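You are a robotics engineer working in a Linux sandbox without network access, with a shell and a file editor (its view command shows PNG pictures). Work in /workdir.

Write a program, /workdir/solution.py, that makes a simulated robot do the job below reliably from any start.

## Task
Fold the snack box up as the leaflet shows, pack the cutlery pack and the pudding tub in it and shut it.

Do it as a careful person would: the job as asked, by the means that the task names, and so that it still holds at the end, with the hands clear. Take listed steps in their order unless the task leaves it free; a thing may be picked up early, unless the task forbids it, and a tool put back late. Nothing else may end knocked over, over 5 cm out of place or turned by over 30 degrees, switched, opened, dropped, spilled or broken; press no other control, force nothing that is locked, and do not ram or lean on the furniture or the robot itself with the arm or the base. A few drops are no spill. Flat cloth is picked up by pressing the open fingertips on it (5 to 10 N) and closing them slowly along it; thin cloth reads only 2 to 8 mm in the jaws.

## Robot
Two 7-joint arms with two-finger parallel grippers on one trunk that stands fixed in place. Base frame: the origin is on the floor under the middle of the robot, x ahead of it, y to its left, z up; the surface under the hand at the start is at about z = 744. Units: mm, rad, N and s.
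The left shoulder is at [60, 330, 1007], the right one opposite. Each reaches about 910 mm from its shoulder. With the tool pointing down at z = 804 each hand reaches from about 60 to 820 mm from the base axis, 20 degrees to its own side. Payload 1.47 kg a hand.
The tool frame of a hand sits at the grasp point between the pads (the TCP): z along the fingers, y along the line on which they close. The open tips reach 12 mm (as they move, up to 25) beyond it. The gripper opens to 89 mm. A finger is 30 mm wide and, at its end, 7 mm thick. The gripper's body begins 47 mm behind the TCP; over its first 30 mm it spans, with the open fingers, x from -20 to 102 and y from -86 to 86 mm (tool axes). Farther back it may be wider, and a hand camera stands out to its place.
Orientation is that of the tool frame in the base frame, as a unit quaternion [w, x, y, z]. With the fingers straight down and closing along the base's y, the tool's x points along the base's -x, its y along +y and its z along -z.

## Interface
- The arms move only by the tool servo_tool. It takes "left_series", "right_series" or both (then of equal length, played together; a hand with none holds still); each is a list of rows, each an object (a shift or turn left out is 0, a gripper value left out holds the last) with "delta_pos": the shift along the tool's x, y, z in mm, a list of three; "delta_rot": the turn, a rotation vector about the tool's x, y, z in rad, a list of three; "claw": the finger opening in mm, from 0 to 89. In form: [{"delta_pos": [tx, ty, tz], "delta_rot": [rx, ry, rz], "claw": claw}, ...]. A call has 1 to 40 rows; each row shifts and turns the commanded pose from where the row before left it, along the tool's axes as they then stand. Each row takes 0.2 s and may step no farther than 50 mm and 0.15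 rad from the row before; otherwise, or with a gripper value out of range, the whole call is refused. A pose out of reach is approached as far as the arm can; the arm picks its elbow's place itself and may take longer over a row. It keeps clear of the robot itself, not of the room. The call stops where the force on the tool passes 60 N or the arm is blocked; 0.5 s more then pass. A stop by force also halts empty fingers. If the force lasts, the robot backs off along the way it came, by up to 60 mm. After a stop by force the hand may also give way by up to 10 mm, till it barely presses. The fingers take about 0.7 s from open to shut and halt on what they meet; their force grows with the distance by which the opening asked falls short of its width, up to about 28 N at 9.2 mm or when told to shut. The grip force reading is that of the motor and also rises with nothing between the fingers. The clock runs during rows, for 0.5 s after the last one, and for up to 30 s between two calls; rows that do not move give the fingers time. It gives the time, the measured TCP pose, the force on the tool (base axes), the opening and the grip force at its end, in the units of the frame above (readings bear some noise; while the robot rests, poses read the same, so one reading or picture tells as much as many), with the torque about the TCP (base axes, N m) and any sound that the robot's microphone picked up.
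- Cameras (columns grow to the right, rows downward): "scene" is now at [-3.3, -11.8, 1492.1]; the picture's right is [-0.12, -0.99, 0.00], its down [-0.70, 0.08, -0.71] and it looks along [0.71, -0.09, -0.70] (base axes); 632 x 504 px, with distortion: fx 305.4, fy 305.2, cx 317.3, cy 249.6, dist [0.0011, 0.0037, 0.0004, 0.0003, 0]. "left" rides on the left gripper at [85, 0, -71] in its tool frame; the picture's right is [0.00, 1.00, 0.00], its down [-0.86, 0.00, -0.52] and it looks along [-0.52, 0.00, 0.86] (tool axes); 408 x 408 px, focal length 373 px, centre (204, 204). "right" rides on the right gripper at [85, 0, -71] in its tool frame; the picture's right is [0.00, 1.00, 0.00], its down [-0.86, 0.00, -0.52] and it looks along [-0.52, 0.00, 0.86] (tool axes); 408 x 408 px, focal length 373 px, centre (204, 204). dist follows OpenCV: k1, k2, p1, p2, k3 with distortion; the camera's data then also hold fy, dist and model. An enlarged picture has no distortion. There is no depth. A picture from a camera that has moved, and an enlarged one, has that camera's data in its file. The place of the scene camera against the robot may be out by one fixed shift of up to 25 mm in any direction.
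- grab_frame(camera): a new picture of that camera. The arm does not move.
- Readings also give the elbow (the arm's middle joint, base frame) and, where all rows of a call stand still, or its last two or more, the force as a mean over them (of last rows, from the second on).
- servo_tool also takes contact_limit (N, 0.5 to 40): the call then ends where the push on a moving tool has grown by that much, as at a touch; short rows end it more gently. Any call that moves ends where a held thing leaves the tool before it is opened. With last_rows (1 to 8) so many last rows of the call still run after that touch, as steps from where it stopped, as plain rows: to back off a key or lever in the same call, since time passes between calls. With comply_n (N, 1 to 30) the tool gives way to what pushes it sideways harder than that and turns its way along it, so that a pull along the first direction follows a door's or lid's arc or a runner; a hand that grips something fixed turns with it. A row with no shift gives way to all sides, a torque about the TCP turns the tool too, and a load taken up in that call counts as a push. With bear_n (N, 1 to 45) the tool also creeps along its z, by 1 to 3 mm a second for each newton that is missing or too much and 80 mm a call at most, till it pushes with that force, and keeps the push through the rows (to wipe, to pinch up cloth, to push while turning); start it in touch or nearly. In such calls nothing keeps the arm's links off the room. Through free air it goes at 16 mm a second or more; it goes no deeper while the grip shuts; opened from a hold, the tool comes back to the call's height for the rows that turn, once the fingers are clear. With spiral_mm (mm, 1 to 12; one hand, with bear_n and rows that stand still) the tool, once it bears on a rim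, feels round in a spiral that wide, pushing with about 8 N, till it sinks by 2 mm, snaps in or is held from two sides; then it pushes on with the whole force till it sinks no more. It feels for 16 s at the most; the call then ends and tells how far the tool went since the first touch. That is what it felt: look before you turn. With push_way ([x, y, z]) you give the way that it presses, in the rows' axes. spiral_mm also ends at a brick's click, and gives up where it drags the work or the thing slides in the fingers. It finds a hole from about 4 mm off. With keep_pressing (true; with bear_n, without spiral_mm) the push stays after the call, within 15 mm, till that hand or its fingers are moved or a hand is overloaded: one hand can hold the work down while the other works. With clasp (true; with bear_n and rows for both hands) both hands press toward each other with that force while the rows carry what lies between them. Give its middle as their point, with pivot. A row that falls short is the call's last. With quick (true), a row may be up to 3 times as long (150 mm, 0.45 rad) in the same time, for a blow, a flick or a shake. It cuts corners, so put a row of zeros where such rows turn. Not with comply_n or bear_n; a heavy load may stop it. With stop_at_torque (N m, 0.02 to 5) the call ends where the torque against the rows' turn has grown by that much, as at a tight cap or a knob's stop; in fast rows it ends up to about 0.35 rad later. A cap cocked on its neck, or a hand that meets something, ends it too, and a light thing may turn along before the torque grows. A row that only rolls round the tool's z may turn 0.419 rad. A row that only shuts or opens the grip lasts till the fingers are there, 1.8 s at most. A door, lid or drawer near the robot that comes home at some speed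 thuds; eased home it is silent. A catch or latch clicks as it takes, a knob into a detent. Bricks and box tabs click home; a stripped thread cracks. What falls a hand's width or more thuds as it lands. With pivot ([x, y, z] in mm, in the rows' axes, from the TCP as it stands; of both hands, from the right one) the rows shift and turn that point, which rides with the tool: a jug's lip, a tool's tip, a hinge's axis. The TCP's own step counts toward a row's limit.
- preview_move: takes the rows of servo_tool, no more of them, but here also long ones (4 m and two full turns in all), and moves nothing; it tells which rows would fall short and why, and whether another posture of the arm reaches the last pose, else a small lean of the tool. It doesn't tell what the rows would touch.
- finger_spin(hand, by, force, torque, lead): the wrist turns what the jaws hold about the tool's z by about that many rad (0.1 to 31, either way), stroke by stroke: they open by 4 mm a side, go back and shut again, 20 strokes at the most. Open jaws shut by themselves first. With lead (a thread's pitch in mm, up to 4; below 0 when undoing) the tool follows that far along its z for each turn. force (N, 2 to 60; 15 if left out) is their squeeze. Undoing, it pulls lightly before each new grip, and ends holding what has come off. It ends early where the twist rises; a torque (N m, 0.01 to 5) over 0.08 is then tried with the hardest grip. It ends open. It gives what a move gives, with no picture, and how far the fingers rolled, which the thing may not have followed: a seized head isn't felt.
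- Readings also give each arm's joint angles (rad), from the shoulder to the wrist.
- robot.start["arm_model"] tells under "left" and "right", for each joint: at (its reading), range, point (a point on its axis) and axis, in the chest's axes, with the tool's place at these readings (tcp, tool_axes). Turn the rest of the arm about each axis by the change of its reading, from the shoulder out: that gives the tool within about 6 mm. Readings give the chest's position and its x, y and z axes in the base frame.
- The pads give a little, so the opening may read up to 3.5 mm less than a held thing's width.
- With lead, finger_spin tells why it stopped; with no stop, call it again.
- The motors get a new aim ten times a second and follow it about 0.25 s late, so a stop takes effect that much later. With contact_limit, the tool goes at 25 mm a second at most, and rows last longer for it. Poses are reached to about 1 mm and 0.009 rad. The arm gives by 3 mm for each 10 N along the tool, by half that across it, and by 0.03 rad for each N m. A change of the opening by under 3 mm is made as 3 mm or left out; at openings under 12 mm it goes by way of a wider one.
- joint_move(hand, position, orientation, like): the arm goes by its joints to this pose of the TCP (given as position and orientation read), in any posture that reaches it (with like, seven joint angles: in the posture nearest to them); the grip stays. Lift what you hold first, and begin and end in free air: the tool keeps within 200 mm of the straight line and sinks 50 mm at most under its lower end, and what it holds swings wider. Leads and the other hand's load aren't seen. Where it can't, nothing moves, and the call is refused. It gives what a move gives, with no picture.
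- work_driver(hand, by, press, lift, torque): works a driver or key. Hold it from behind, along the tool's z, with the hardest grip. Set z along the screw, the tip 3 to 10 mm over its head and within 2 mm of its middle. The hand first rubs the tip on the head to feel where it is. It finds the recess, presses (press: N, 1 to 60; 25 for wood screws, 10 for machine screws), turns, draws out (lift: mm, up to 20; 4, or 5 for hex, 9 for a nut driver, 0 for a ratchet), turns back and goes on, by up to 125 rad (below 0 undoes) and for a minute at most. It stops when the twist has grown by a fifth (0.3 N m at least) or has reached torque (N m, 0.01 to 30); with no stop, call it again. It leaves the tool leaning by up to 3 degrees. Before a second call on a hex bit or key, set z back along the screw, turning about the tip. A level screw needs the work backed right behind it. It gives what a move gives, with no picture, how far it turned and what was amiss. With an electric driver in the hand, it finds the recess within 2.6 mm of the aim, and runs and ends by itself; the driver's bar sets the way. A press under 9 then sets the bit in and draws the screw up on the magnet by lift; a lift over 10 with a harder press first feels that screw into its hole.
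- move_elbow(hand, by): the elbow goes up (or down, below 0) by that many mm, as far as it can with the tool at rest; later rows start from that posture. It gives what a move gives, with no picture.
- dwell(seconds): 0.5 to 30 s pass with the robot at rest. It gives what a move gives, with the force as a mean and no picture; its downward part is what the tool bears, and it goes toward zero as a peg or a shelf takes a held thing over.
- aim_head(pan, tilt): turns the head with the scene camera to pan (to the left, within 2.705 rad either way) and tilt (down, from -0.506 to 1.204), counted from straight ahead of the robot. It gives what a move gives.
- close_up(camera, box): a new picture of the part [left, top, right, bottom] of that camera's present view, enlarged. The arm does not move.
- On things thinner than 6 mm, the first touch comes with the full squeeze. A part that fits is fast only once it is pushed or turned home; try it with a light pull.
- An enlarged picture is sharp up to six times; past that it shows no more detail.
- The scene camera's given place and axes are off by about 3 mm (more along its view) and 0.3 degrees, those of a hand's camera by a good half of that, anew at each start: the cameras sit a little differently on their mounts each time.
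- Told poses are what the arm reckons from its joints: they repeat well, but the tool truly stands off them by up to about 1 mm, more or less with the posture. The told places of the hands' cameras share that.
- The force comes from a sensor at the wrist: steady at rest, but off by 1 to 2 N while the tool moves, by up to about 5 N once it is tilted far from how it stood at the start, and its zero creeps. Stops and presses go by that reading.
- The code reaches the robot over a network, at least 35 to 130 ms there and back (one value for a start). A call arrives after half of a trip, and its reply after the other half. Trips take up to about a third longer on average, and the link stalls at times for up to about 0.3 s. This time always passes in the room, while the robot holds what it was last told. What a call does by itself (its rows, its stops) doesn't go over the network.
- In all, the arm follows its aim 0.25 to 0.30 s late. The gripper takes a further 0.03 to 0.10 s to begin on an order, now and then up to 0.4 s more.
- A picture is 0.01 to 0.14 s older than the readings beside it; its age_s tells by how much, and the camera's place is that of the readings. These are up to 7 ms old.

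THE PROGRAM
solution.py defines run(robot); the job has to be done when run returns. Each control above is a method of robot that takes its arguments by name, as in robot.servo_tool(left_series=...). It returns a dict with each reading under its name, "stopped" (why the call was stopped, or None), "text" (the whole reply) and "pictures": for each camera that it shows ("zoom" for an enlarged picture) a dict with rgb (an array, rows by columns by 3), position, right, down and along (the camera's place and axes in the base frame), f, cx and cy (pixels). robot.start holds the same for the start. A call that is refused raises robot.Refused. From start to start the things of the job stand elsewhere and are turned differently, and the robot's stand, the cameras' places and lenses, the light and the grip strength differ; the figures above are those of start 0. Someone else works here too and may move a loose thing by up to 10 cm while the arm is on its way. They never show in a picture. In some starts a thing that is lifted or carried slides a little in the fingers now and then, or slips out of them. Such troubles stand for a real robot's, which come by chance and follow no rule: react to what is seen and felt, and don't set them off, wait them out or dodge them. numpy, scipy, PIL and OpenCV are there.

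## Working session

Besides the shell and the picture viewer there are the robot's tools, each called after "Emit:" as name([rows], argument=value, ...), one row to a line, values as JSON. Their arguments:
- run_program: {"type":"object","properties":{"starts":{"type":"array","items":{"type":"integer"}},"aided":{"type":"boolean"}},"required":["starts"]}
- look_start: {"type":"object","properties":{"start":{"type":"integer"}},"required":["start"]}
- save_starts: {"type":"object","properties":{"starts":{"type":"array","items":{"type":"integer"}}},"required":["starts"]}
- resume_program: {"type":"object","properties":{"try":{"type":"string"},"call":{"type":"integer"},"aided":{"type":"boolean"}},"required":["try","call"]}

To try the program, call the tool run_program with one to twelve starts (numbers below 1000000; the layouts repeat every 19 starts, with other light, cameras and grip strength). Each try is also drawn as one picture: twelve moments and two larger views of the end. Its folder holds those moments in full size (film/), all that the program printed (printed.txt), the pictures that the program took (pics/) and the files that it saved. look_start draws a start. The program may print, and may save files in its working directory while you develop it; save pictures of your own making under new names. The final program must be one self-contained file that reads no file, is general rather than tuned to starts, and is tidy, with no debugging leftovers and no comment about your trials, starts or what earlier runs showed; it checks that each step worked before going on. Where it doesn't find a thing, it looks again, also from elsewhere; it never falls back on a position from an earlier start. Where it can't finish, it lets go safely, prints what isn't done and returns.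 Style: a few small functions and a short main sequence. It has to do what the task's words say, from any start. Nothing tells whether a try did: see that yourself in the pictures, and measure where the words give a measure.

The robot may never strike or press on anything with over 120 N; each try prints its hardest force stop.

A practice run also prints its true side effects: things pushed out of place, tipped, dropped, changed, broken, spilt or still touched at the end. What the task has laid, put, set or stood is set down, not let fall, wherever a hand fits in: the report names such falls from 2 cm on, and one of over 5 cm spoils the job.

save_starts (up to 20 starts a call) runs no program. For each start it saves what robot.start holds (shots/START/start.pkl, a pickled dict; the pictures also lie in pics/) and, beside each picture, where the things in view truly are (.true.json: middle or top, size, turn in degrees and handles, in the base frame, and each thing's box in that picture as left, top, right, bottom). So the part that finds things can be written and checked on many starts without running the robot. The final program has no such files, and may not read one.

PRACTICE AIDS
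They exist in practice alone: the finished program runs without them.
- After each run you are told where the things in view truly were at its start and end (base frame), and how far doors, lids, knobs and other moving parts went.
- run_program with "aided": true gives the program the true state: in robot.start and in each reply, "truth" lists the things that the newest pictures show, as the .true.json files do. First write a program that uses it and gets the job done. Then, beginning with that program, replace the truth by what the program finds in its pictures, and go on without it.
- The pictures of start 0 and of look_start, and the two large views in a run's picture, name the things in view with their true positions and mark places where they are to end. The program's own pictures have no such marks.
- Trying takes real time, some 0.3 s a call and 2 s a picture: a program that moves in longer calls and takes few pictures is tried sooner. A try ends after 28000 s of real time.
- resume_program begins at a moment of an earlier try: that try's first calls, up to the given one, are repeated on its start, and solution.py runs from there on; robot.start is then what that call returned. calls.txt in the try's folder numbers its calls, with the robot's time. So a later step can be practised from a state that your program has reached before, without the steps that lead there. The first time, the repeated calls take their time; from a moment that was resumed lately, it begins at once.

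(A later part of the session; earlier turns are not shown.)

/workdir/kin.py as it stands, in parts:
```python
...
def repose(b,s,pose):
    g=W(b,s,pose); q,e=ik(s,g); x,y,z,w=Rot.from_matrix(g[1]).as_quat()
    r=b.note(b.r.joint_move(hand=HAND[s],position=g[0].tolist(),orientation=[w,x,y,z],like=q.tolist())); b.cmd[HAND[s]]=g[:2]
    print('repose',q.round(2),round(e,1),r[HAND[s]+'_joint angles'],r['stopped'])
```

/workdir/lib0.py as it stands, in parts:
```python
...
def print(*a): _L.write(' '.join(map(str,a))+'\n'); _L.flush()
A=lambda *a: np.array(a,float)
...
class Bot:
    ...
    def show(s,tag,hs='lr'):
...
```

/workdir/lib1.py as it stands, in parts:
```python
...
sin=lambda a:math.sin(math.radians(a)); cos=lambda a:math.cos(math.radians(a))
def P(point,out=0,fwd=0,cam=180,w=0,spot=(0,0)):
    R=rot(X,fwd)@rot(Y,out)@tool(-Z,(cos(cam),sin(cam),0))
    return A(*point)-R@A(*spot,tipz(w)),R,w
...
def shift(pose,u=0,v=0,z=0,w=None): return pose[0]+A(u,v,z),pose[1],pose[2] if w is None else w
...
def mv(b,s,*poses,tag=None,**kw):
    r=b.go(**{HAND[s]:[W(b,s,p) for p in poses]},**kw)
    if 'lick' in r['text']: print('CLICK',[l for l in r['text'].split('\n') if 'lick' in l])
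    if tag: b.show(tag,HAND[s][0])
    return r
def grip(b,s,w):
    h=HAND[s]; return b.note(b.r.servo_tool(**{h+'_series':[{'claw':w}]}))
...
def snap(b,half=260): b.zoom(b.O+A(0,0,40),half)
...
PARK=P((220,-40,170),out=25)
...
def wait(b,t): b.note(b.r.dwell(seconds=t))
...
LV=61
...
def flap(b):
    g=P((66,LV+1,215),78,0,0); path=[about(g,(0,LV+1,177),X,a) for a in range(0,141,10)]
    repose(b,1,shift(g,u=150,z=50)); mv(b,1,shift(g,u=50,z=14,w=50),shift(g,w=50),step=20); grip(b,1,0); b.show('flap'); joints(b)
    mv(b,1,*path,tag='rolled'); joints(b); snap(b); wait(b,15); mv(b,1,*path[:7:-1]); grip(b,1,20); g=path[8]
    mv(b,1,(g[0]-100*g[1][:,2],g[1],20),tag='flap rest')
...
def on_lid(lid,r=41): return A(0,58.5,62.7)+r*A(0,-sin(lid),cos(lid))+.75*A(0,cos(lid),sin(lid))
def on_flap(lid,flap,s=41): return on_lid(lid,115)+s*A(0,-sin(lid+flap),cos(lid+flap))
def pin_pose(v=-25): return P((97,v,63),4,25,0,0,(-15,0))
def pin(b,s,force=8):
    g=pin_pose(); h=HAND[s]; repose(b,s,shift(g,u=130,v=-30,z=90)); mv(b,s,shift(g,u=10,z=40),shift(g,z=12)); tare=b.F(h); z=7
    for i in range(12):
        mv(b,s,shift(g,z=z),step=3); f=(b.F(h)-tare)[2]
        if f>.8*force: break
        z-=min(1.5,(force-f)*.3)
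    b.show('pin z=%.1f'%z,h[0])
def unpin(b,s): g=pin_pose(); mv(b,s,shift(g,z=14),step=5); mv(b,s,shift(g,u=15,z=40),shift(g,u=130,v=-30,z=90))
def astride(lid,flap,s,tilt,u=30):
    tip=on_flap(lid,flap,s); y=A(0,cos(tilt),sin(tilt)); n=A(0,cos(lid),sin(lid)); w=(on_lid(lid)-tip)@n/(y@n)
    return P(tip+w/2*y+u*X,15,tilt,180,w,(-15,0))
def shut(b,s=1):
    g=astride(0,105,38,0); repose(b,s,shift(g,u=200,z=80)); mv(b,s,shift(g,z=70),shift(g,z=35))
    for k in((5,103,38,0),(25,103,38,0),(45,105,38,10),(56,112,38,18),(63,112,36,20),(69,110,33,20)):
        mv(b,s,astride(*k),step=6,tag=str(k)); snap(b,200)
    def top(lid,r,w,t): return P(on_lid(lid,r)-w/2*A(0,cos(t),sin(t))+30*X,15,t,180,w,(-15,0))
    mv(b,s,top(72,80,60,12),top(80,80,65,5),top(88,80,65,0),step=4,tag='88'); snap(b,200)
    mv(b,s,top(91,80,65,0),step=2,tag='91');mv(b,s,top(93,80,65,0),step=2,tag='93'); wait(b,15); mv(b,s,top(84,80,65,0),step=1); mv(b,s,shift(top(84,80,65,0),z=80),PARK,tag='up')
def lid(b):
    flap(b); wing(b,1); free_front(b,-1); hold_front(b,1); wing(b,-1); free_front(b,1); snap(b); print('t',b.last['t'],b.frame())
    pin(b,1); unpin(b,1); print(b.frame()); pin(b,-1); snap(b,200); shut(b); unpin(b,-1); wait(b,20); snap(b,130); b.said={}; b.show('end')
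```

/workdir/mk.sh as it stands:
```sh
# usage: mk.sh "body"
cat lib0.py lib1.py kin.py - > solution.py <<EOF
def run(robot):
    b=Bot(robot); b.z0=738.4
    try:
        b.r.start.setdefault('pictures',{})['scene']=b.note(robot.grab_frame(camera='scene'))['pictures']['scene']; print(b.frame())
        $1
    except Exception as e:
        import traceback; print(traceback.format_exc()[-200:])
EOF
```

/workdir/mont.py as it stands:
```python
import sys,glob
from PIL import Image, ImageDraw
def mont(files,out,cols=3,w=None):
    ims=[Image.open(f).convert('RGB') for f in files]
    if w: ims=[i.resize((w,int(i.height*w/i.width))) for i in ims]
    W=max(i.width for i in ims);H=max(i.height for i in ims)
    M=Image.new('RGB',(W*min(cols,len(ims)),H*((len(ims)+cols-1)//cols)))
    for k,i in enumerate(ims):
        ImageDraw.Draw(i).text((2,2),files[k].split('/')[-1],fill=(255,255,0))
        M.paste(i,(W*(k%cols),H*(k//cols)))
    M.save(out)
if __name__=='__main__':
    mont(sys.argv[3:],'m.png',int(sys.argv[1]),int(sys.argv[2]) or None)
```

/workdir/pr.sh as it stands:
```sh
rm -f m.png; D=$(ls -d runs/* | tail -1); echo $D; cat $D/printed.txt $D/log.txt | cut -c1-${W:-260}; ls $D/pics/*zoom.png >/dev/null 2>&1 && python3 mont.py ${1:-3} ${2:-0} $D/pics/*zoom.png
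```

```bash
cd /workdir && W=190 sh pr.sh 4 400
```

```text
runs/047_start10
(array([ 490.1, -195.6,  738.4]), -94.2)
repose [-0.83  0.54  0.18  1.62  0.97  1.89  0.85] 0.0 [-0.813, 0.538, 0.154, 1.621, 0.972, 1.894, 0.85] None
flap |l F-1.4,-1.5,0.2 w2.0 |r F0.6,0.6,0.5 w2.0 | BW=87 FW=87 LIW=100 L=3 RIW=98 ROW=90 RWT=82 box 0,-0,1 -94 0
   J [0.651, 0.552, 0.239, 2.011, 0.85, 0.283, -1.614] [-0.63, 0.408, 0.243, 1.974, 1.119, 1.58, 0.752]
rolled |r F0.8,-0.6,3.9 w2.0 | L=6 RLW=-16 TF=139 box -1,1,1 -94 0
   J [0.656, 0.55, 0.234, 2.011, 0.845, 0.283, -1.606] [-0.817, 0.721, 0.356, 2.079, 1.239, 1.634, -2.005]
flap rest |r F0.7,0.4,0.5 w20.0 | L=1 RFE=90 RLW=-5 TF=80 box -1,-0,1 -94 0
repose [-0.74  0.55  0.18  1.69  0.78  1.56 -2.34] 0.0 [-0.768, 0.548, 0.218, 1.688, 0.77, 1.548, -2.33] None
   J [0.653, 0.55, 0.237, 2.011, 0.846, 0.284, -1.611] [-0.719, 0.56, 0.241, 1.796, 0.808, 1.417, -2.377]
w45 |r F1.6,0.9,1.3 w24.8 | BW=91 FW=89 L=6 RLW=17 box -1,-0,3 -94 2
w110 |r F2.0,0.7,0.5 w40.4 | L=2 RLW=115 box -1,1,3 -94 1
w160 |r F1.4,0.0,0.0 w13.6 | FW=87 L=-2 RLW=159 box -2,1,2 -93 0
wing rest |r F-0.1,0.5,0.7 w40.4 | RLW=94 box -1,-0,1 -94 0
repose [-0.08 -0.33 -0.06  2.64  0.65  0.93 -2.08] 0.0 [-0.087, -0.33, -0.052, 2.641, 0.651, 0.929, -2.073] None
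pinched |l F-0.8,-0.9,-0.3 |r F-0.0,0.3,0.4 w2.0 |  box -1,-0,1 -94 0
(array([ 490. , -194.8,  738.4]), -93.98)
repose [-0.04  0.49  0.29  1.83  1.13  1.04 -2.14] 0.0 [-0.04, 0.485, 0.298, 1.827, 1.121, 1.04, -2.136] None
   J [0.016, 0.586, 0.332, 1.803, 1.173, 0.934, -2.19] [0.035, 0.094, 0.016, 2.604, 1.056, 0.593, -2.398]
w45 |l F-3.5,-0.1,-2.5 w24.8 | LLW=17 L=7 box 0,-1,3 -94 1
w110 |l F-3.5,-0.4,-2.6 w40.8 | LLW=116 L=2 box 0,0,3 -94 1
w160 |l F-3.2,-1.1,-2.4 w14.0 | LLW=159 L=-1 box 1,1,1 -95 0
wing rest |l F-1.8,-0.9,-2.1 w40.0 | BW=89 LFE=90 LLW=95 LOW=90 LWT=80 box 0,0,1 -94 0
t 500.3 (array([ 489.8, -194.8,  738.4]), -94.08)
repose [-0.23 -0.55 -0.13  2.86  0.28  0.44  1.05] 0.0 [-0.232, -0.548, -0.117, 2.859, 0.286, 0.438, 1.047] None
  SOUND heard: click, click ['stopped', 'text', 't', 'chest position', 'chest axes', 'head pan, tilt', 'heard', 'truth', 'pictures']
CLICK ['heard: click, click']
pin z=-1.4 |r e-0.6,0.6,3.0 F0.5,-3.5,8.4 | RIW=91 RWT=88 box 0,0,1 -94 0
(array([ 490. , -194.7,  738.4]), -93.98)
repose [ 0.63 -0.13  0.02  2.49 -0.45  0.4   2.52] 0.0 [0.593, -0.124, 0.059, 2.494, -0.435, 0.401, 2.508] None
  SOUND heard: click, click ['stopped', 'text', 't', 'chest position', 'chest axes', 'head pan, tilt', 'heard', 'truth', 'pictures']
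CLICK ['heard: click, click']
pin z=-1.8 |l e1.0,0.2,3.2 F-1.5,-1.8,8.3 | FW=89 LIW=92 LWT=87 box 0,0,1 -94 0
repose [-0.32 -0.    0.01  1.91  0.26  1.3  -1.9 ] 0.0 [-0.248, -0.002, -0.066, 1.915, 0.26, 1.304, -1.894] None
(5, 103, 38, 0) |r e-0.6,2.1,6.9 F-2.2,-0.1,7.5 w38.0 | L=5 TF=100 box 0,0,1 -94 0
(25, 103, 38, 0) |r e0.4,1.2,2.7 F-0.8,-1.0,4.9 w43.2 | BW=91 L=22 TF=106 box 0,0,1 -94 0
(45, 105, 38, 10) |r e-0.0,-0.3,2.6 F-1.5,-2.5,4.5 w43.6 | L=43 TF=111 box 0,0,1 -94 0
(56, 112, 38, 18) |r F0.9,-1.7,2.7 w47.2 | L=57 TF=95 box -1,11,1 -88 0
(63, 112, 36, 20) |r F2.0,-1.8,2.6 w47.2 | L=63 box -3,13,1 -88 0
(69, 110, 33, 20) |r F2.2,-2.3,2.4 w47.2 | BW=89 L=68 TF=91 box -4,15,1 -87 0
88 |r F-0.0,-2.4,2.1 w65.6 | L=81 TF=80 box -6,20,1 -83 0
91 |r F0.2,-2.3,2.2 w66.0 | L=83 TF=75 box -6,20,1 -83 0
93 |r F0.4,-2.3,1.8 w66.0 | TF=72 box -6,20,1 -83 0
up |r F0.2,0.0,0.0 | L=53 box -6,21,1 -83 0
end |l F-0.7,0.1,1.7 |r F0.6,0.1,0.5 | FW=90 LFE=90 LIW=92 LLW=95 LOW=90 LWT=87 L=53 RFE=90 RIW=91 RLW=94 ROW=90 RWT=88 TF=72 box -7,22,1 -83 0
```

View /workdir/m.png

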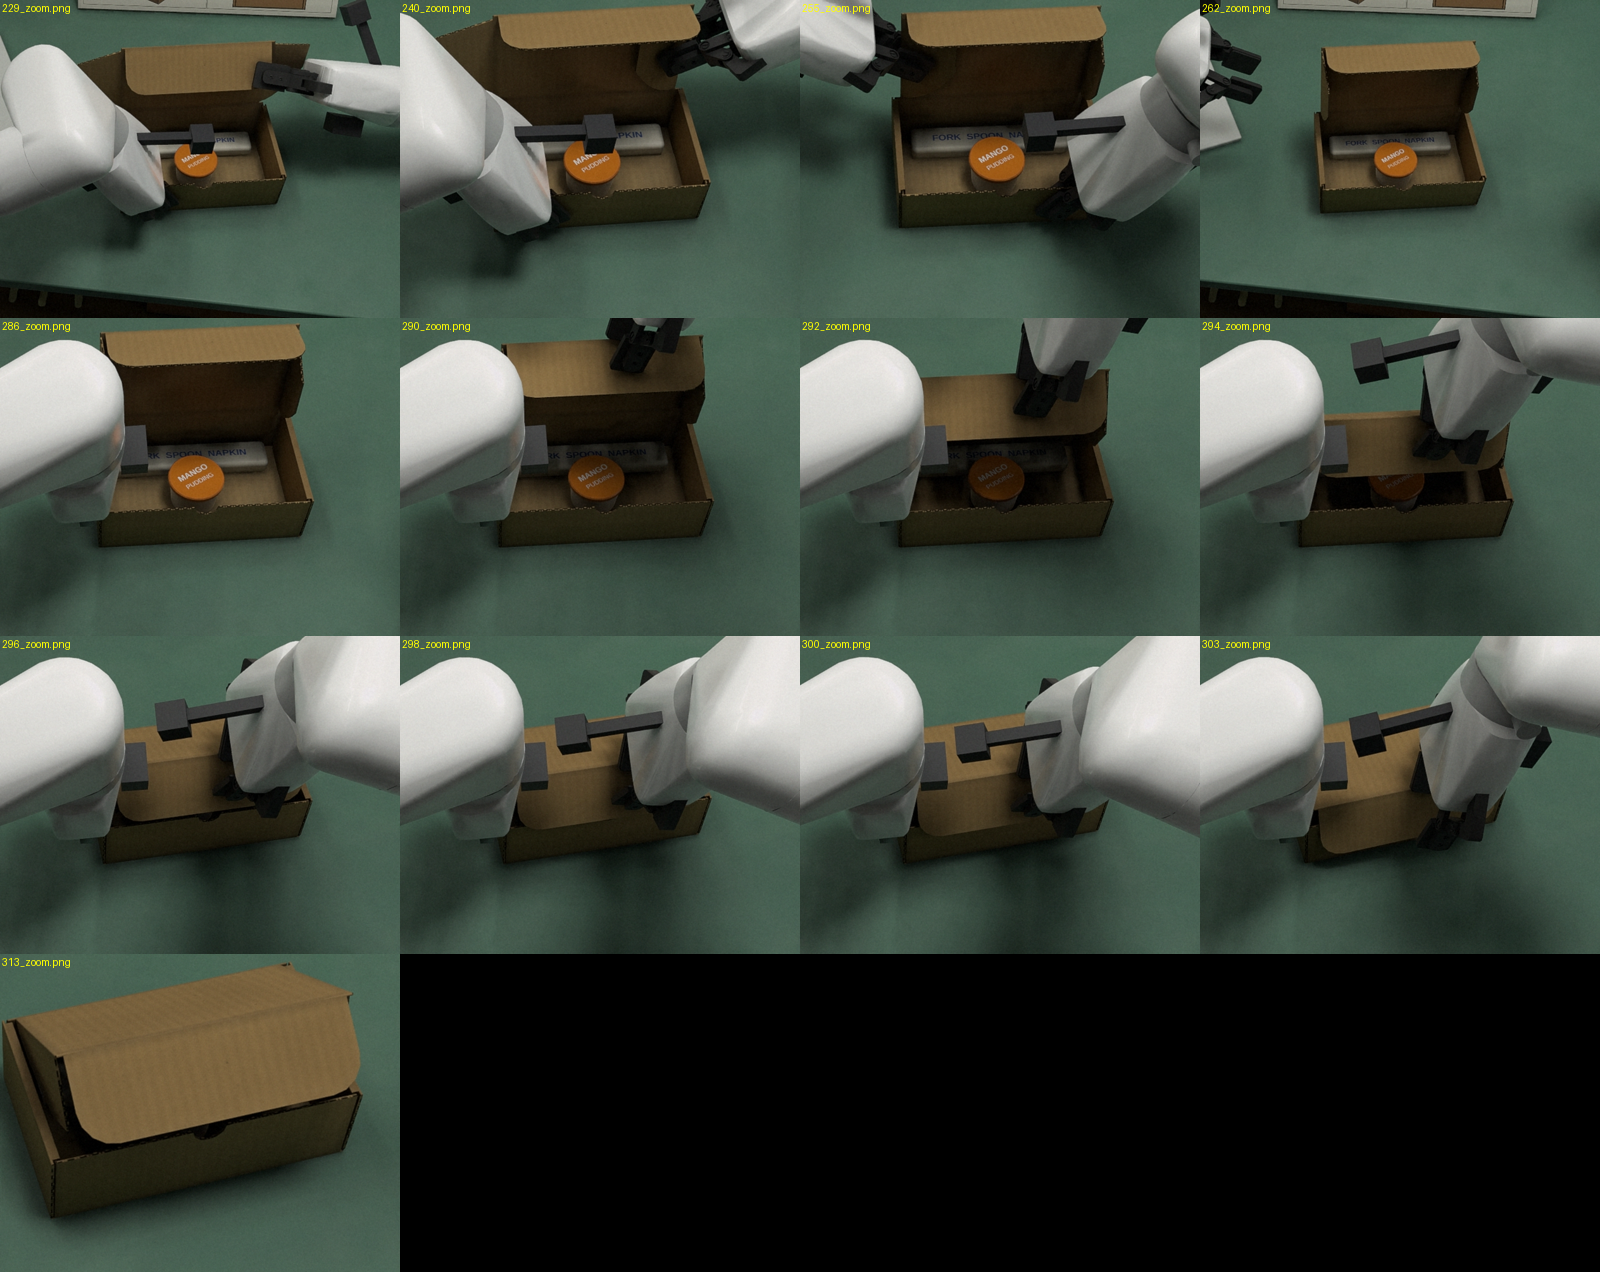

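```bash
cd /workdir && python3 - <<'E'
s=open('lib1.py').read()
s=s.replace("def lid(b):\n    flap(b);","""def crease(b):
    def jaw(a,back): p=on_flap(0,a,40)+A(45,2,0); w=LV+back-p[1]; return P(p+w/2*Y,30,0,180,w,(-15,0))
    path=[jaw(60,14),jaw(85,14),jaw(105,12),jaw(120,4),jaw(140,2),jaw(160,2),jaw(175,1)]
    repose(b,1,shift(path[0],u=150,z=60)); mv(b,1,shift(path[0],z=30),path[0])
    for p in path[1:]: mv(b,1,p,step=6,tag='cr')
    grip(b,1,0); wait(b,30); b.show('flat'); snap(b,200)
    mv(b,1,*path[5::-1],step=4,tag='rest'); mv(b,1,shift(path[0],u=100,z=40)); wait(b,10); b.show('later')
def push(b):
    def top(lid,t): return P(on_lid(lid,85)+2*Y,15,t,180,0,(-15,7))
    repose(b,1,shift(top(0,-20),u=200,v=20,z=80)); mv(b,1,shift(top(0,-20),v=25,z=60),shift(top(0,-20),v=15))
    for k in((10,-15),(30,0),(50,5),(60,8),(70,10),(80,10),(88,10),(91,10)): mv(b,1,top(*k),step=6,tag=str(k))
    snap(b,200); wait(b,15); mv(b,1,top(80,10),step=2); mv(b,1,shift(top(80,10),z=80),PARK,tag='up')
def lid(b):
    flap(b); crease(b);""").replace("pin(b,-1); snap(b,200); shut(b);","pin(b,-1,12); snap(b,200); push(b);").replace("pin_pose(v=-25)","pin_pose(v=-5)")
open('lib1.py','w').write(s)
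E
sh mk.sh "lid(b)"; python3 -c "
exec(open('lib0.py').read().replace('def print','def _p')); exec(open('lib1.py').read()); print(P((0,0,0),0,0,180,0,(-15,7)))"
```

```text
(array([-15.        ,  -7.        ,  24.45863987]), array([[-1.0000000e+00,  1.2246468e-16,  0.0000000e+00],
       [ 1.2246468e-16,  1.0000000e+00,  0.0000000e+00],
       [ 0.0000000e+00,  0.0000000e+00, -1.0000000e+00]]), 0)
```

```bash
cd /workdir && sed -i 's/180,0,(-15,7))/180,0,(-15,-7))/' lib1.py && sh mk.sh "lid(b)"
```

```text
(no output)
```

Emit:
resume_program(try="035_start10", call=182, aided=true)

```text
start 10: the program ran to its end; ended at 610 s after 82 calls; force stops 0; side effects: snack box lid is still touched; snack box left side is still touched; snack box left roll is still touched; picture: runs/048_start10/film.png
truly, at the start (base frame, mm): snack box middle [490.0, -201.0, 739.0], turned -92.0 degrees; cutlery pack middle [656.0, 57.0, 755.0], turned 11.0 degrees; snack box inside top [494.0, -201.0, 740.0], turned -92.0 degrees; pudding tub middle [751.0, 156.0, 764.0], turned -77.0 degrees; snack box right outer wall middle [484.0, -333.0, 739.0], turned to -0.0 degrees (shut 90.0, open 0.0); snack box right back ear middle [572.0, -329.0, 739.0], turned to 0.0 degrees (shut 90.0, open 0.0); snack box right wall top middle [483.0, -366.0, 739.0], turned to -0.0 degrees (shut 90.0, open 0.0); snack box back wall middle [579.0, -205.0, 739.0], turned to -0.0 degrees (shut 90.0, open 0.0); snack box right inner wall middle [481.0, -399.0, 739.0], turned to 0.0 degrees (shut 90.0, open 0.0); snack box right front ear middle [397.0, -321.0, 739.0], turned to -0.0 degrees (shut 90.0, open 0.0); snack box right lid wing middle [664.0, -324.0, 739.0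], turned to 0.0 degrees (shut 90.0, open 0.0); snack box front wall middle [401.0, -197.0, 739.0], turned to 0.0 degrees (shut 90.0, open 0.0); snack box lid middle [668.0, -209.0, 739.0], turned to 0.0 degrees (shut 90.0, open 0.0); snack box left inner wall middle [498.0, -3.0, 739.0], turned to 0.0 degrees (shut 90.0, open 0.0); snack box left back ear middle [583.0, -80.0, 739.0], turned to 0.0 degrees (shut 90.0, open 0.0); snack box left outer wall middle [496.0, -69.0, 739.0], turned to -0.0 degrees (shut 90.0, open 0.0)
truly, at the end (base frame, mm): snack box middle [490.0, -196.0, 739.0], turned -94.0 degrees; cutlery pack middle [527.0, -199.0, 749.0], turned -95.0 degrees; snack box inside top [494.0, -196.0, 740.0], turned -94.0 degrees; pudding tub middle [484.0, -195.0, 758.0], turned -66.0 degrees; snack box left wall top middle [497.0, -98.0, 801.0], turned to 87.3 degrees (shut 90.0, open 0.0); snack box left lid wing middle [498.0, -106.0, 806.0], turned to 95.1 degrees (shut 90.0, open 0.0); snack box lid middle [503.0, -197.0, 826.0], turned to 69.8 degrees (shut 90.0, open 0.0); snack box tuck flap middle [439.0, -192.0, 826.0], turned to 89.4 degrees (shut 90.0, open 0.0); snack box left outer wall middle [497.0, -95.0, 770.0], turned to 90.5 degrees (shut 90.0, open 0.0); snack box left inner wall middle [497.0, -101.0, 771.0], turned to 92.1 degrees (shut 90.0, open 0.0); snack box left front ear middle [461.0, -95.0, 771.0], turned to 90.9 degrees (shut 90.0, open 0.0); snack box left back ear middle [533.0, -101.0, 771.0], turned to 91.0 degrees (shut 90.0, open 0.0); snack box front wall middle [428.0, -191.0, 770.0], turned to 84.0 degrees (shut 90.0, open 0.0); snack box right lid wing middle [485.0, -286.0, 806.0], turned to 94.6 degrees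 (shut 90.0, open 0.0); snack box back wall middle [551.0, -200.0, 770.0], turned to 84.1 degrees (shut 90.0, open 0.0); snack box right wall top middle [482.0, -294.0, 801.0], turned to 88.0 degrees (shut 90.0, open 0.0)
truly, parts that move: snack box right outer wall turns from 90 (shut) to 0 (open) degrees: -0 at the start, -0 to 90.1 on the way, 89.6 at the end; snack box right back ear turns from 90 (shut) to 0 (open) degrees: 0 at the start, 0 to 89.5 on the way, 89.5 at the end; snack box right wall top turns from 90 (shut) to 0 (open) degrees: -0 at the start, -0 to 88 on the way, 88 at the end; snack box back wall turns from 90 (shut) to 0 (open) degrees: -0 at the start, -0 to 91.2 on the way, 84.1 at the end; snack box right inner wall turns from 90 (shut) to 0 (open) degrees: 0 at the start, 0 to 98.2 on the way, 91.3 at the end; snack box right front ear turns from 90 (shut) to 0 (open) degrees: -0 at the start, -0 to 89.7 on the way, 89.5 at the end; snack box right lid wing turns from 90 (shut) to 0 (open) degrees: 0 at the start, -16.3 to 158.9 on the way, 94.6 at the end; snack box front wall turns from 90 (shut) to 0 (open) degrees: 0 at the start, 0 to 89.2 on the way, 84 at the end
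```

```bash
cd /workdir && W=170 sh pr.sh 4 330 | grep -v -e repose -e ' J ' -e SOUND
```

```text
runs/048_start10
(array([ 490.1, -195.6,  738.4]), -94.2)
flap |l F-1.1,-0.9,-0.5 w2.0 |r F0.7,0.4,1.1 w2.0 | BW=87 FW=87 LIW=100 L=3 RIW=98 ROW=90 RWT=82 box -1,-0,1 -94 0
rolled |r F1.5,-0.5,4.0 w2.0 | L=6 RLW=-16 TF=138 box -1,1,1 -94 0
flap rest |r F0.1,0.2,0.9 w20.0 | L=1 RFE=90 RLW=-6 TF=80 box -1,1,1 -94 0
cr |r F-0.0,0.4,0.7 w54.0 | TF=88 box -1,-0,1 -94 0
cr |r F-0.2,-0.1,1.0 w50.0 | TF=105 box -1,-0,1 -94 0
cr |r F-0.2,0.2,1.5 w38.0 | L=4 TF=119 box -1,-0,1 -94 0
cr |r F-0.0,0.1,2.2 w27.2 | TF=140 box -1,-0,1 -94 0
cr |r F0.9,-0.1,2.4 w15.6 | L=2 TF=159 box -1,-0,1 -94 0
cr |r F0.4,-0.4,4.4 w7.2 | TF=172 box -1,-0,1 -94 0
flat |l F-0.1,-1.3,-0.2 w2.0 |r F0.7,-0.6,4.7 w6.8 | L=5 box -1,-0,1 -94 0
rest |r F0.5,0.5,0.3 w48.8 | L=1 RBE=90 TF=105 box -1,-0,1 -94 0
later |l F-1.1,-0.6,-0.2 w2.0 |r F0.3,-0.1,0.4 w48.8 |  box -1,-0,1 -94 0
w45 |r F1.8,1.2,0.9 w24.8 | BW=91 FW=89 L=7 RLW=17 box -1,-0,3 -94 2
w110 |r F1.7,0.5,0.3 w40.4 | L=3 RLW=116 box -1,1,3 -94 2
w160 |r F1.2,-0.2,0.5 w13.6 | FW=87 L=-2 RLW=159 box -1,1,2 -93 0
wing rest |r F-0.0,0.3,0.5 w40.0 | RLW=95 box -1,1,1 -94 0
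pinched |l F-1.0,-0.6,-0.1 |r F-0.0,0.1,0.4 w2.0 |  box 0,-0,1 -94 0
(array([ 490.4, -195.6,  738.4]), -94.28)
w45 |l F-3.9,-0.2,-2.2 w24.8 | FW=89 LLW=16 L=6 box 0,-1,3 -94 2
w110 |l F-3.6,-0.6,-2.6 w40.8 | LLW=117 L=2 box 0,-0,3 -94 1
w160 |l F-2.3,-1.4,-1.9 w14.0 | BW=89 FW=87 LLW=159 L=-2 box 0,-0,1 -95 0
wing rest |l F-1.7,-0.9,-2.5 w39.6 | LFE=90 LLW=95 LOW=90 LWT=80 box -1,-0,1 -94 0
t 560.6 (array([ 489.7, -195.4,  738.4]), -94.22)
CLICK ['heard: click, click']
pin z=-0.8 |r e-0.7,0.7,2.7 F0.5,-3.1,8.3 | RIW=91 RWT=88 box -0,0,1 -94 0
(array([ 489.7, -195.3,  738.4]), -94.27)
CLICK ['heard: click, click']
pin z=-4.8 |l e0.9,0.6,6.0 F-3.7,-3.6,12.3 | FW=89 LIW=92 LWT=87 box -0,0,1 -94 0
(10, -15) |r F0.6,0.8,0.6 | L=10 box 1,0,1 -94 0
(30, 0) |r F0.3,1.5,0.3 | BW=91 L=27 box 1,0,1 -94 0
(50, 5) |r F0.9,1.1,1.1 | L=46 box 1,0,1 -94 0
(60, 8) |r F1.0,1.2,1.2 | L=57 box 1,0,1 -94 0
(70, 10) |r e-0.7,3.5,7.1 F2.3,2.3,10.2 | L=60 box 1,0,1 -94 0
(80, 10) |r e-0.8,8.8,18.9 F2.5,2.2,28.9 | BW=88 FW=84 L=64 TF=95 box 1,0,1 -94 0
SHORT |l e1.2,0.8,6.0 F-2.8,-1.9,11.1 |r e-0.5,13.7,29.3 F4.0,4.3,42.3 | BW=84 L=70 TF=89 box 1,0,1 -94 0
['t: 609.8', 'left_joint angles: [0.785, 0.419, 0.0, 2.054, -0.689, 0.351, 2.878]', 'right_joint angles: [0.038, -0.061, 0.274, 2.545, 0.466, 0.389, -1.62]', "right joint
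meError('short')
                                                                                                                                       ^^^^^^^^^^^^^^^^^^^^^^^^^^^
RuntimeError: short
```

View /workdir/m.png

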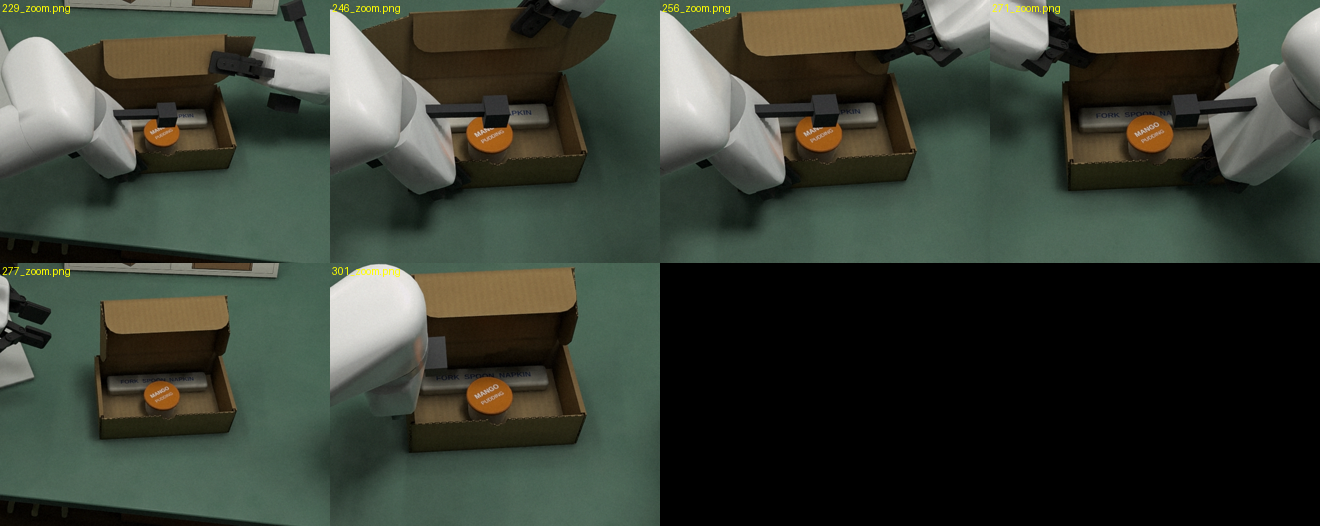

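```bash
cd /workdir && grep -n -e close_up -e joint_move runs/048_start10/calls.txt | tail -4; python3 - <<'E'
s=open('lib1.py').read()
i=s.index('def astride('); j=s.index('def crease(')
s=s[:i]+'''def astride(lid,flap,s,tilt,gap=0):
    tip=on_flap(lid,flap,s); y=A(0,cos(tilt),sin(tilt)); n=A(0,cos(lid),sin(lid)); w=(on_lid(lid)-tip)@n/(y@n)+gap
    return P(tip+w/2*y+15*X,15,tilt,180,w,(-15,0))
def shut(b,s=1):
    g=astride(0,108,40,0,14); repose(b,s,shift(g,u=200,z=80)); mv(b,s,shift(g,z=70),shift(g,z=35),g)
    for k in((5,110,40,0),(25,110,40,3),(45,112,40,12),(56,115,38,18),(63,115,36,20),(69,113,33,20)):
        mv(b,s,astride(*k),step=6,tag=str(k))
    snap(b,200)
    def top(lid,r,w,t): return P(on_lid(lid,r)-w/2*A(0,cos(t),sin(t))+15*X,15,t,180,w,(-15,0))
    mv(b,s,top(72,80,60,12),top(80,80,65,5),top(86,80,65,0),step=4,contact_limit=12,tag='86'); snap(b,200)
    mv(b,s,top(89,80,65,0),step=2,tag='89');mv(b,s,top(91,80,65,0),step=2,tag='91');mv(b,s,top(93,80,65,0),step=2,tag='93'); wait(b,15); mv(b,s,top(84,80,65,0),step=1); mv(b,s,shift(top(84,80,65,0),z=80),PARK,tag='up')
'''+s[j:]
open('lib1.py','w').write(s)
E
sh mk.sh "shut(b); unpin(b,-1); wait(b,20); snap(b,130); b.said={}; b.show('end')"
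```

```text
233:233 565.4 s joint_move
244:244 582.6 s joint_move
255:255 592.9 s close_up
256:256 596.8 s joint_move
```

Emit:
resume_program(try="048_start10", call=255, aided=true)

```text
start 10: the program ran to its end; ended at 615 s after 13 calls; force stops 0; side effects: snack box lid is still touched; snack box left side is still touched; snack box left roll is still touched; snack box left inner is still touched; picture: runs/049_start10/film.png
truly, at the start (base frame, mm): snack box middle [490.0, -201.0, 739.0], turned -92.0 degrees; cutlery pack middle [656.0, 57.0, 755.0], turned 11.0 degrees; snack box inside top [494.0, -201.0, 740.0], turned -92.0 degrees; pudding tub middle [751.0, 156.0, 764.0], turned -77.0 degrees; snack box right outer wall middle [484.0, -333.0, 739.0], turned to -0.0 degrees (shut 90.0, open 0.0); snack box right back ear middle [572.0, -329.0, 739.0], turned to 0.0 degrees (shut 90.0, open 0.0); snack box right wall top middle [483.0, -366.0, 739.0], turned to -0.0 degrees (shut 90.0, open 0.0); snack box back wall middle [579.0, -205.0, 739.0], turned to -0.0 degrees (shut 90.0, open 0.0); snack box right inner wall middle [481.0, -399.0, 739.0], turned to 0.0 degrees (shut 90.0, open 0.0); snack box right front ear middle [397.0, -321.0, 739.0], turned to -0.0 degrees (shut 90.0, open 0.0); snack box right lid wing middle [664.0, -324.0, 739.0], turned to 0.0 degrees (shut 90.0, open 0.0); snack box front wall middle [401.0, -197.0, 739.0], turned to 0.0 degrees (shut 90.0, open 0.0); snack box lid middle [668.0, -209.0, 739.0], turned to 0.0 degrees (shut 90.0, open 0.0); snack box left inner wall middle [498.0, -3.0, 739.0], turned to 0.0 degrees (shut 90.0, open 0.0); snack box left back ear middle [583.0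, -80.0, 739.0], turned to 0.0 degrees (shut 90.0, open 0.0); snack box left outer wall middle [496.0, -69.0, 739.0], turned to -0.0 degrees (shut 90.0, open 0.0)
truly, at the end (base frame, mm): snack box middle [481.0, -197.0, 739.0], turned -99.0 degrees; snack box inside top [485.0, -197.0, 740.0], turned -99.0 degrees; pudding tub middle [476.0, -196.0, 758.0], turned -71.0 degrees; snack box left lid wing middle [489.0, -107.0, 807.0], turned to 95.1 degrees (shut 90.0, open 0.0); snack box left wall top middle [496.0, -99.0, 801.0], turned to 87.3 degrees (shut 90.0, open 0.0); snack box tuck flap middle [427.0, -189.0, 828.0], turned to 95.2 degrees (shut 90.0, open 0.0); snack box lid middle [487.0, -198.0, 827.0], turned to 61.5 degrees (shut 90.0, open 0.0); snack box left outer wall middle [497.0, -97.0, 770.0], turned to 89.6 degrees (shut 90.0, open 0.0); snack box left inner wall middle [496.0, -102.0, 771.0], turned to 92.0 degrees (shut 90.0, open 0.0); snack box left front ear middle [461.0, -94.0, 771.0], turned to 89.5 degrees (shut 90.0, open 0.0); snack box front wall middle [420.0, -188.0, 770.0], turned to 84.1 degrees (shut 90.0, open 0.0); snack box right lid wing middle [462.0, -286.0, 807.0], turned to 94.6 degrees (shut 90.0, open 0.0); snack box right wall top middle [466.0, -295.0, 801.0], turned to 88.0 degrees (shut 90.0, open 0.0); snack box right inner wall middle [467.0, -292.0, 771.0], turned to 91.3 degrees (shut 90.0, open 0.0); snack box right outer wall middle [466.0, -297.0, 770.0], turned to 89.6 degrees (shut 90.0, open 0.0); white kitchen board middle [681.0, 104.0, 742.0], turned -77.0 degrees
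truly, parts that move: snack box right outer wall turns from 90 (shut) to 0 (open) degrees: -0 at the start, -0 to 90.1 on the way, 89.6 at the end; snack box right back ear turns from 90 (shut) to 0 (open) degrees: 0 at the start, 0 to 0 on the way, 0 at the end; snack box right wall top turns from 90 (shut) to 0 (open) degrees: -0 at the start, -0 to 88 on the way, 88 at the end; snack box back wall turns from 90 (shut) to 0 (open) degrees: -0 at the start, -0 to 91.2 on the way, 91.2 at the end; snack box right inner wall turns from 90 (shut) to 0 (open) degrees: 0 at the start, 0 to 98.2 on the way, 91.3 at the end; snack box right front ear turns from 90 (shut) to 0 (open) degrees: -0 at the start, -0 to 89.5 on the way, 89.5 at the end; snack box right lid wing turns from 90 (shut) to 0 (open) degrees: 0 at the start, -16.3 to 158.9 on the way, 94.6 at the end; snack box front wall turns from 90 (shut) to 0 (open) degrees: 0 at the start, 0 to 89.4 on the way, 84.1 at the end
```

```bash
cd /workdir && W=170 sh pr.sh 4 330 | grep -v -e repose -e ' J ' -e SOUND
```

```text
runs/049_start10
(array([ 489.6, -195.4,  738.4]), -94.3)
(5, 110, 40, 0) |r F-0.2,0.5,0.8 w38.0 | BW=89 FW=89 LFE=90 LIW=92 LOW=90 LWT=87 L=7 RIW=91 RLW=95 ROW=90 RWT=88 TF=109 box 1,0,1 -94 0
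(25, 110, 40, 3) |r F1.1,1.0,2.4 w41.2 | BW=91 L=22 box 1,0,1 -94 0
(45, 112, 40, 12) |r F1.0,0.2,2.4 w44.4 | L=43 RFE=90 TF=112 box 1,0,1 -94 0
(56, 115, 38, 18) |r F0.2,0.1,2.0 w44.4 | L=53 TF=115 box 1,0,1 -94 0
(63, 115, 36, 20) |r e-0.7,0.5,2.4 F2.1,0.7,4.7 w44.4 | L=59 box 1,0,1 -94 0
(69, 113, 33, 20) |r e-0.6,1.8,8.2 F2.4,-1.3,12.6 w44.4 |  box 1,0,1 -94 0
STOP stopped in row 9 (right hand): the force on the tool changed by as much as was asked (hand
86 |r F0.7,-1.3,4.4 w65.2 | LLW=95 TF=102 box 2,-8,1 -99 0
SHORT |l F4.9,10.1,3.8 |r e-0.0,9.6,22.8 F6.2,-11.6,40.4 w68.8 | FW=84 L=62 TF=95 box 2,-8,1 -99 0
['t: 614.8', 'left_joint angles: [0.742, 0.436, 0.058, 2.007, -0.585, 0.431, 2.794]', 'right_joint angles: [0.033, -0.101, 0.229, 2.583, 0.555, 0.536, -1.742]', "right jo
meError('short')
                                                                                                                                       ^^^^^^^^^^^^^^^^^^^^^^^^^^^
RuntimeError: short
```

View /workdir/m.png

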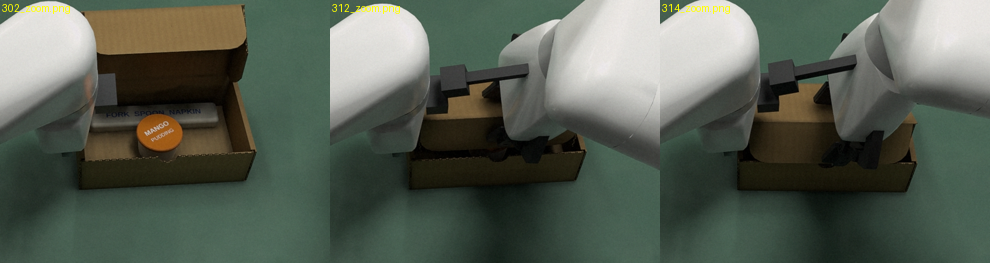

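```bash
cd /workdir && sed -i 's/+15\*X,15,t/+45*X,25,t/' lib1.py && sh mk.sh "shut(b); unpin(b,-1); wait(b,20); snap(b,130); b.said={}; b.show('end')"
```

```text
(no output)
```

Emit:
resume_program(try="048_start10", call=255, aided=true)

```text
start 10: the program ran to its end; ended at 661 s after 22 calls; force stops 0; side effects: none; picture: runs/050_start10/film.png
truly, at the start (base frame, mm): snack box middle [490.0, -201.0, 739.0], turned -92.0 degrees; cutlery pack middle [656.0, 57.0, 755.0], turned 11.0 degrees; snack box inside top [494.0, -201.0, 740.0], turned -92.0 degrees; pudding tub middle [751.0, 156.0, 764.0], turned -77.0 degrees; snack box right outer wall middle [484.0, -333.0, 739.0], turned to -0.0 degrees (shut 90.0, open 0.0); snack box right back ear middle [572.0, -329.0, 739.0], turned to 0.0 degrees (shut 90.0, open 0.0); snack box right wall top middle [483.0, -366.0, 739.0], turned to -0.0 degrees (shut 90.0, open 0.0); snack box back wall middle [579.0, -205.0, 739.0], turned to -0.0 degrees (shut 90.0, open 0.0); snack box right inner wall middle [481.0, -399.0, 739.0], turned to 0.0 degrees (shut 90.0, open 0.0); snack box right front ear middle [397.0, -321.0, 739.0], turned to -0.0 degrees (shut 90.0, open 0.0); snack box right lid wing middle [664.0, -324.0, 739.0], turned to 0.0 degrees (shut 90.0, open 0.0); snack box front wall middle [401.0, -197.0, 739.0], turned to 0.0 degrees (shut 90.0, open 0.0); snack box lid middle [668.0, -209.0, 739.0], turned to 0.0 degrees (shut 90.0, open 0.0); snack box left inner wall middle [498.0, -3.0, 739.0], turned to 0.0 degrees (shut 90.0, open 0.0); snack box left back ear middle [583.0, -80.0, 739.0], turned to 0.0 degrees (shut 90.0, open 0.0); snack box left outer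 wall middle [496.0, -69.0, 739.0], turned to -0.0 degrees (shut 90.0, open 0.0)
truly, at the end (base frame, mm): snack box middle [490.0, -196.0, 739.0], turned -94.0 degrees; cutlery pack middle [527.0, -199.0, 749.0], turned -95.0 degrees; pudding tub middle [484.0, -196.0, 758.0], turned -66.0 degrees; snack box left wall top middle [497.0, -97.0, 801.0], turned to 87.3 degrees (shut 90.0, open 0.0); snack box right wall top middle [482.0, -294.0, 801.0], turned to 88.0 degrees (shut 90.0, open 0.0); snack box left lid wing middle [491.0, -105.0, 805.0], turned to 95.1 degrees (shut 90.0, open 0.0); snack box right lid wing middle [477.0, -286.0, 805.0], turned to 94.6 degrees (shut 90.0, open 0.0); snack box left front ear middle [465.0, -95.0, 769.0], turned to 89.5 degrees (shut 90.0, open 0.0); snack box left outer wall middle [498.0, -95.0, 770.0], turned to 89.6 degrees (shut 90.0, open 0.0); snack box left inner wall middle [497.0, -100.0, 771.0], turned to 92.0 degrees (shut 90.0, open 0.0); snack box right front ear middle [449.0, -292.0, 769.0], turned to 89.5 degrees (shut 90.0, open 0.0); snack box right outer wall middle [482.0, -297.0, 770.0], turned to 89.6 degrees (shut 90.0, open 0.0); snack box right inner wall middle [482.0, -291.0, 771.0], turned to 91.3 degrees (shut 90.0, open 0.0); snack box tuck flap middle [438.0, -192.0, 822.0], turned to 104.4 degrees (shut 90.0, open 0.0); snack box lid middle [495.0, -196.0, 825.0], turned to 63.9 degrees (shut 90.0, open 0.0); white kitchen board middle [681.0, 104.0, 742.0], turned -77.0 degrees
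truly, parts that move: snack box right outer wall turns from 90 (shut) to 0 (open) degrees: -0 at the start, -0 to 89.6 on the way, 89.6 at the end; snack box right back ear turns from 90 (shut) to 0 (open) degrees: 0 at the start, 0 to 0 on the way, 0 at the end; snack box right wall top turns from 90 (shut) to 0 (open) degrees: -0 at the start, -0 to 88 on the way, 88 at the end; snack box back wall turns from 90 (shut) to 0 (open) degrees: -0 at the start, -0 to 91.2 on the way, 91.2 at the end; snack box right inner wall turns from 90 (shut) to 0 (open) degrees: 0 at the start, 0 to 91.3 on the way, 91.3 at the end; snack box right front ear turns from 90 (shut) to 0 (open) degrees: -0 at the start, -0 to 89.5 on the way, 89.5 at the end; snack box right lid wing turns from 90 (shut) to 0 (open) degrees: 0 at the start, 0 to 94.6 on the way, 94.6 at the end; snack box front wall turns from 90 (shut) to 0 (open) degrees: 0 at the start, 0 to 89.4 on the way, 89.4 at the end
```

```bash
cd /workdir && W=170 sh pr.sh 4 330 | grep -v -e repose -e ' J ' -e SOUND
```

```text
runs/050_start10
(array([ 489.6, -195.4,  738.4]), -94.3)
(5, 110, 40, 0) |r F0.6,0.3,1.5 w38.0 | BW=89 FW=89 LFE=90 LLW=95 LOW=90 LWT=87 L=6 RIW=91 RLW=95 ROW=90 RWT=88 TF=110 box 1,0,1 -94 0
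(25, 110, 40, 3) |r F0.7,1.4,1.5 w41.2 | BW=91 L=23 box 1,0,1 -94 0
(45, 112, 40, 12) |r F-0.6,0.5,2.4 w44.4 | L=43 RFE=90 TF=113 box 1,0,1 -94 0
(56, 115, 38, 18) |r F0.2,-0.4,2.4 w44.4 | L=53 TF=116 box 1,0,1 -94 0
(63, 115, 36, 20) |r F0.6,-0.4,2.4 w44.4 | L=61 box 1,0,1 -94 0
(69, 113, 33, 20) |r F1.7,1.3,1.2 w46.0 | L=66 box 1,0,1 -94 0
86 |r F-0.3,0.6,1.1 w64.8 | L=84 TF=103 box 1,-1,1 -94 0
89 |r F0.4,0.1,1.7 w64.8 | L=88 box 1,0,1 -94 0
91 |r F-0.0,0.2,1.6 w64.8 | L=90 box 1,0,1 -94 0
93 |r F0.5,-0.2,3.2 w64.8 |  box 1,0,1 -94 0
up |r F0.4,0.0,0.4 | L=64 box 1,0,1 -94 0
end |l e-0.6,-0.5,-5.4 F-0.2,-0.2,1.7 |r F0.5,0.3,0.5 | FW=89 LFE=90 LIW=92 LLW=95 LOW=90 LWT=87 L=64 RFE=90 RIW=91 RLW=95 ROW=90 RWT=88 TF=104 box 1,0,1 -94 0
```

View /workdir/m.png

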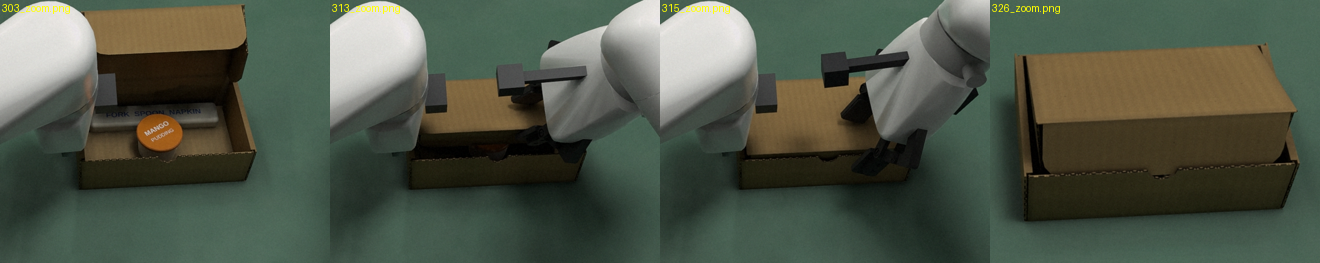

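```bash
cd /workdir && python3 - <<'E'
s=open('lib1.py').read()
s=s.replace("+45*X,25,tilt,180,w,(-15,0))","-20*X,22,tilt,0,w,(15,0))").replace("+45*X,25,t,180,w,(-15,0))","-20*X,22,t,0,w,(15,0))")
s=s.replace("g=astride(0,108,40,0,14)","g=astride(0,60,44,0,20)").replace("for k in((5,110,40,0),(25,110,40,3),(45,112,40,12)","for k in((4,85,43,0,14),(20,98,41,3,10),(35,108,40,8,3),(45,112,40,12)")
s=s.replace("step=2,tag='93');","step=2,tag='93');mv(b,s,top(97,80,65,0),step=2,tag='97');")
open('lib1.py','w').write(s)
E
sh mk.sh "pin(b,1); unpin(b,1); print(b.frame()); pin(b,-1,14); shut(b); unpin(b,-1); wait(b,20); snap(b,130); b.said={}; b.show('end')"
```

```text
(no output)
```

Emit:
resume_program(try="036_start10", call=218, aided=true)

```text
start 10: the program ran to its end; ended at 597 s after 48 calls; force stops 0; side effects: none; picture: runs/051_start10/film.png
truly, at the start (base frame, mm): snack box middle [490.0, -201.0, 739.0], turned -92.0 degrees; cutlery pack middle [656.0, 57.0, 755.0], turned 11.0 degrees; snack box inside top [494.0, -201.0, 740.0], turned -92.0 degrees; pudding tub middle [751.0, 156.0, 764.0], turned -77.0 degrees; snack box right outer wall middle [484.0, -333.0, 739.0], turned to -0.0 degrees (shut 90.0, open 0.0); snack box right back ear middle [572.0, -329.0, 739.0], turned to 0.0 degrees (shut 90.0, open 0.0); snack box right wall top middle [483.0, -366.0, 739.0], turned to -0.0 degrees (shut 90.0, open 0.0); snack box back wall middle [579.0, -205.0, 739.0], turned to -0.0 degrees (shut 90.0, open 0.0); snack box right inner wall middle [481.0, -399.0, 739.0], turned to 0.0 degrees (shut 90.0, open 0.0); snack box right front ear middle [397.0, -321.0, 739.0], turned to -0.0 degrees (shut 90.0, open 0.0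); snack box right lid wing middle [664.0, -324.0, 739.0], turned to 0.0 degrees (shut 90.0, open 0.0); snack box front wall middle [401.0, -197.0, 739.0], turned to 0.0 degrees (shut 90.0, open 0.0); snack box lid middle [668.0, -209.0, 739.0], turned to 0.0 degrees (shut 90.0, open 0.0); snack box left inner wall middle [498.0, -3.0, 739.0], turned to 0.0 degrees (shut 90.0, open 0.0); snack box left back ear middle [583.0, -80.0, 739.0], turned to 0.0 degrees (shut 90.0, open 0.0); snack box left outer wall middle [496.0, -69.0, 739.0], turned to -0.0 degrees (shut 90.0, open 0.0)
truly, at the end (base frame, mm): snack box middle [491.0, -195.0, 739.0], turned -94.0 degrees; cutlery pack middle [528.0, -199.0, 749.0], turned -95.0 degrees; pudding tub middle [485.0, -195.0, 758.0], turned -66.0 degrees; snack box left wall top middle [498.0, -97.0, 801.0], turned to 88.2 degrees (shut 90.0, open 0.0); snack box right wall top middle [483.0, -294.0, 801.0], turned to 88.0 degrees (shut 90.0, open 0.0); snack box left front ear middle [465.0, -95.0, 769.0], turned to 89.5 degrees (shut 90.0, open 0.0); snack box left outer wall middle [498.0, -95.0, 770.0], turned to 89.6 degrees (shut 90.0, open 0.0); snack box right front ear middle [450.0, -291.0, 769.0], turned to 89.5 degrees (shut 90.0, open 0.0); snack box right outer wall middle [483.0, -296.0, 770.0], turned to 89.6 degrees (shut 90.0, open 0.0); snack box left inner wall middle [498.0, -100.0, 771.0], turned to 91.1 degrees (shut 90.0, open 0.0); snack box left lid wing middle [497.0, -105.0, 776.0], turned to 94.9 degrees (shut 90.0, open 0.0); snack box right lid wing middle [483.0, -286.0, 776.0], turned to 94.5 degrees (shut 90.0, open 0.0); snack box right inner wall middle [483.0, -291.0, 771.0], turned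 to 91.3 degrees (shut 90.0, open 0.0); snack box right back ear middle [515.0, -296.0, 768.0], turned to 89.5 degrees (shut 90.0, open 0.0); snack box lid middle [490.0, -195.0, 799.0], turned to 90.8 degrees (shut 90.0, open 0.0); white kitchen board middle [681.0, 104.0, 742.0], turned -77.0 degrees
truly, parts that move: snack box right outer wall turns from 90 (shut) to 0 (open) degrees: -0 at the start, -0 to 90.2 on the way, 89.6 at the end; snack box right back ear turns from 90 (shut) to 0 (open) degrees: 0 at the start, 0 to 89.8 on the way, 89.5 at the end; snack box right wall top turns from 90 (shut) to 0 (open) degrees: -0 at the start, -0 to 88 on the way, 88 at the end; snack box back wall turns from 90 (shut) to 0 (open) degrees: -0 at the start, -0 to 91.2 on the way, 91.2 at the end; snack box right inner wall turns from 90 (shut) to 0 (open) degrees: 0 at the start, 0 to 97 on the way, 91.3 at the end; snack box right front ear turns from 90 (shut) to 0 (open) degrees: -0 at the start, -0 to 89.8 on the way, 89.5 at the end; snack box right lid wing turns from 90 (shut) to 0 (open) degrees: 0 at the start, 0 to 94.5 on the way, 94.5 at the end; snack box front wall turns from 90 (shut) to 0 (open) degrees: 0 at the start, 0 to 89.3 on the way, 89.2 at the end
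```

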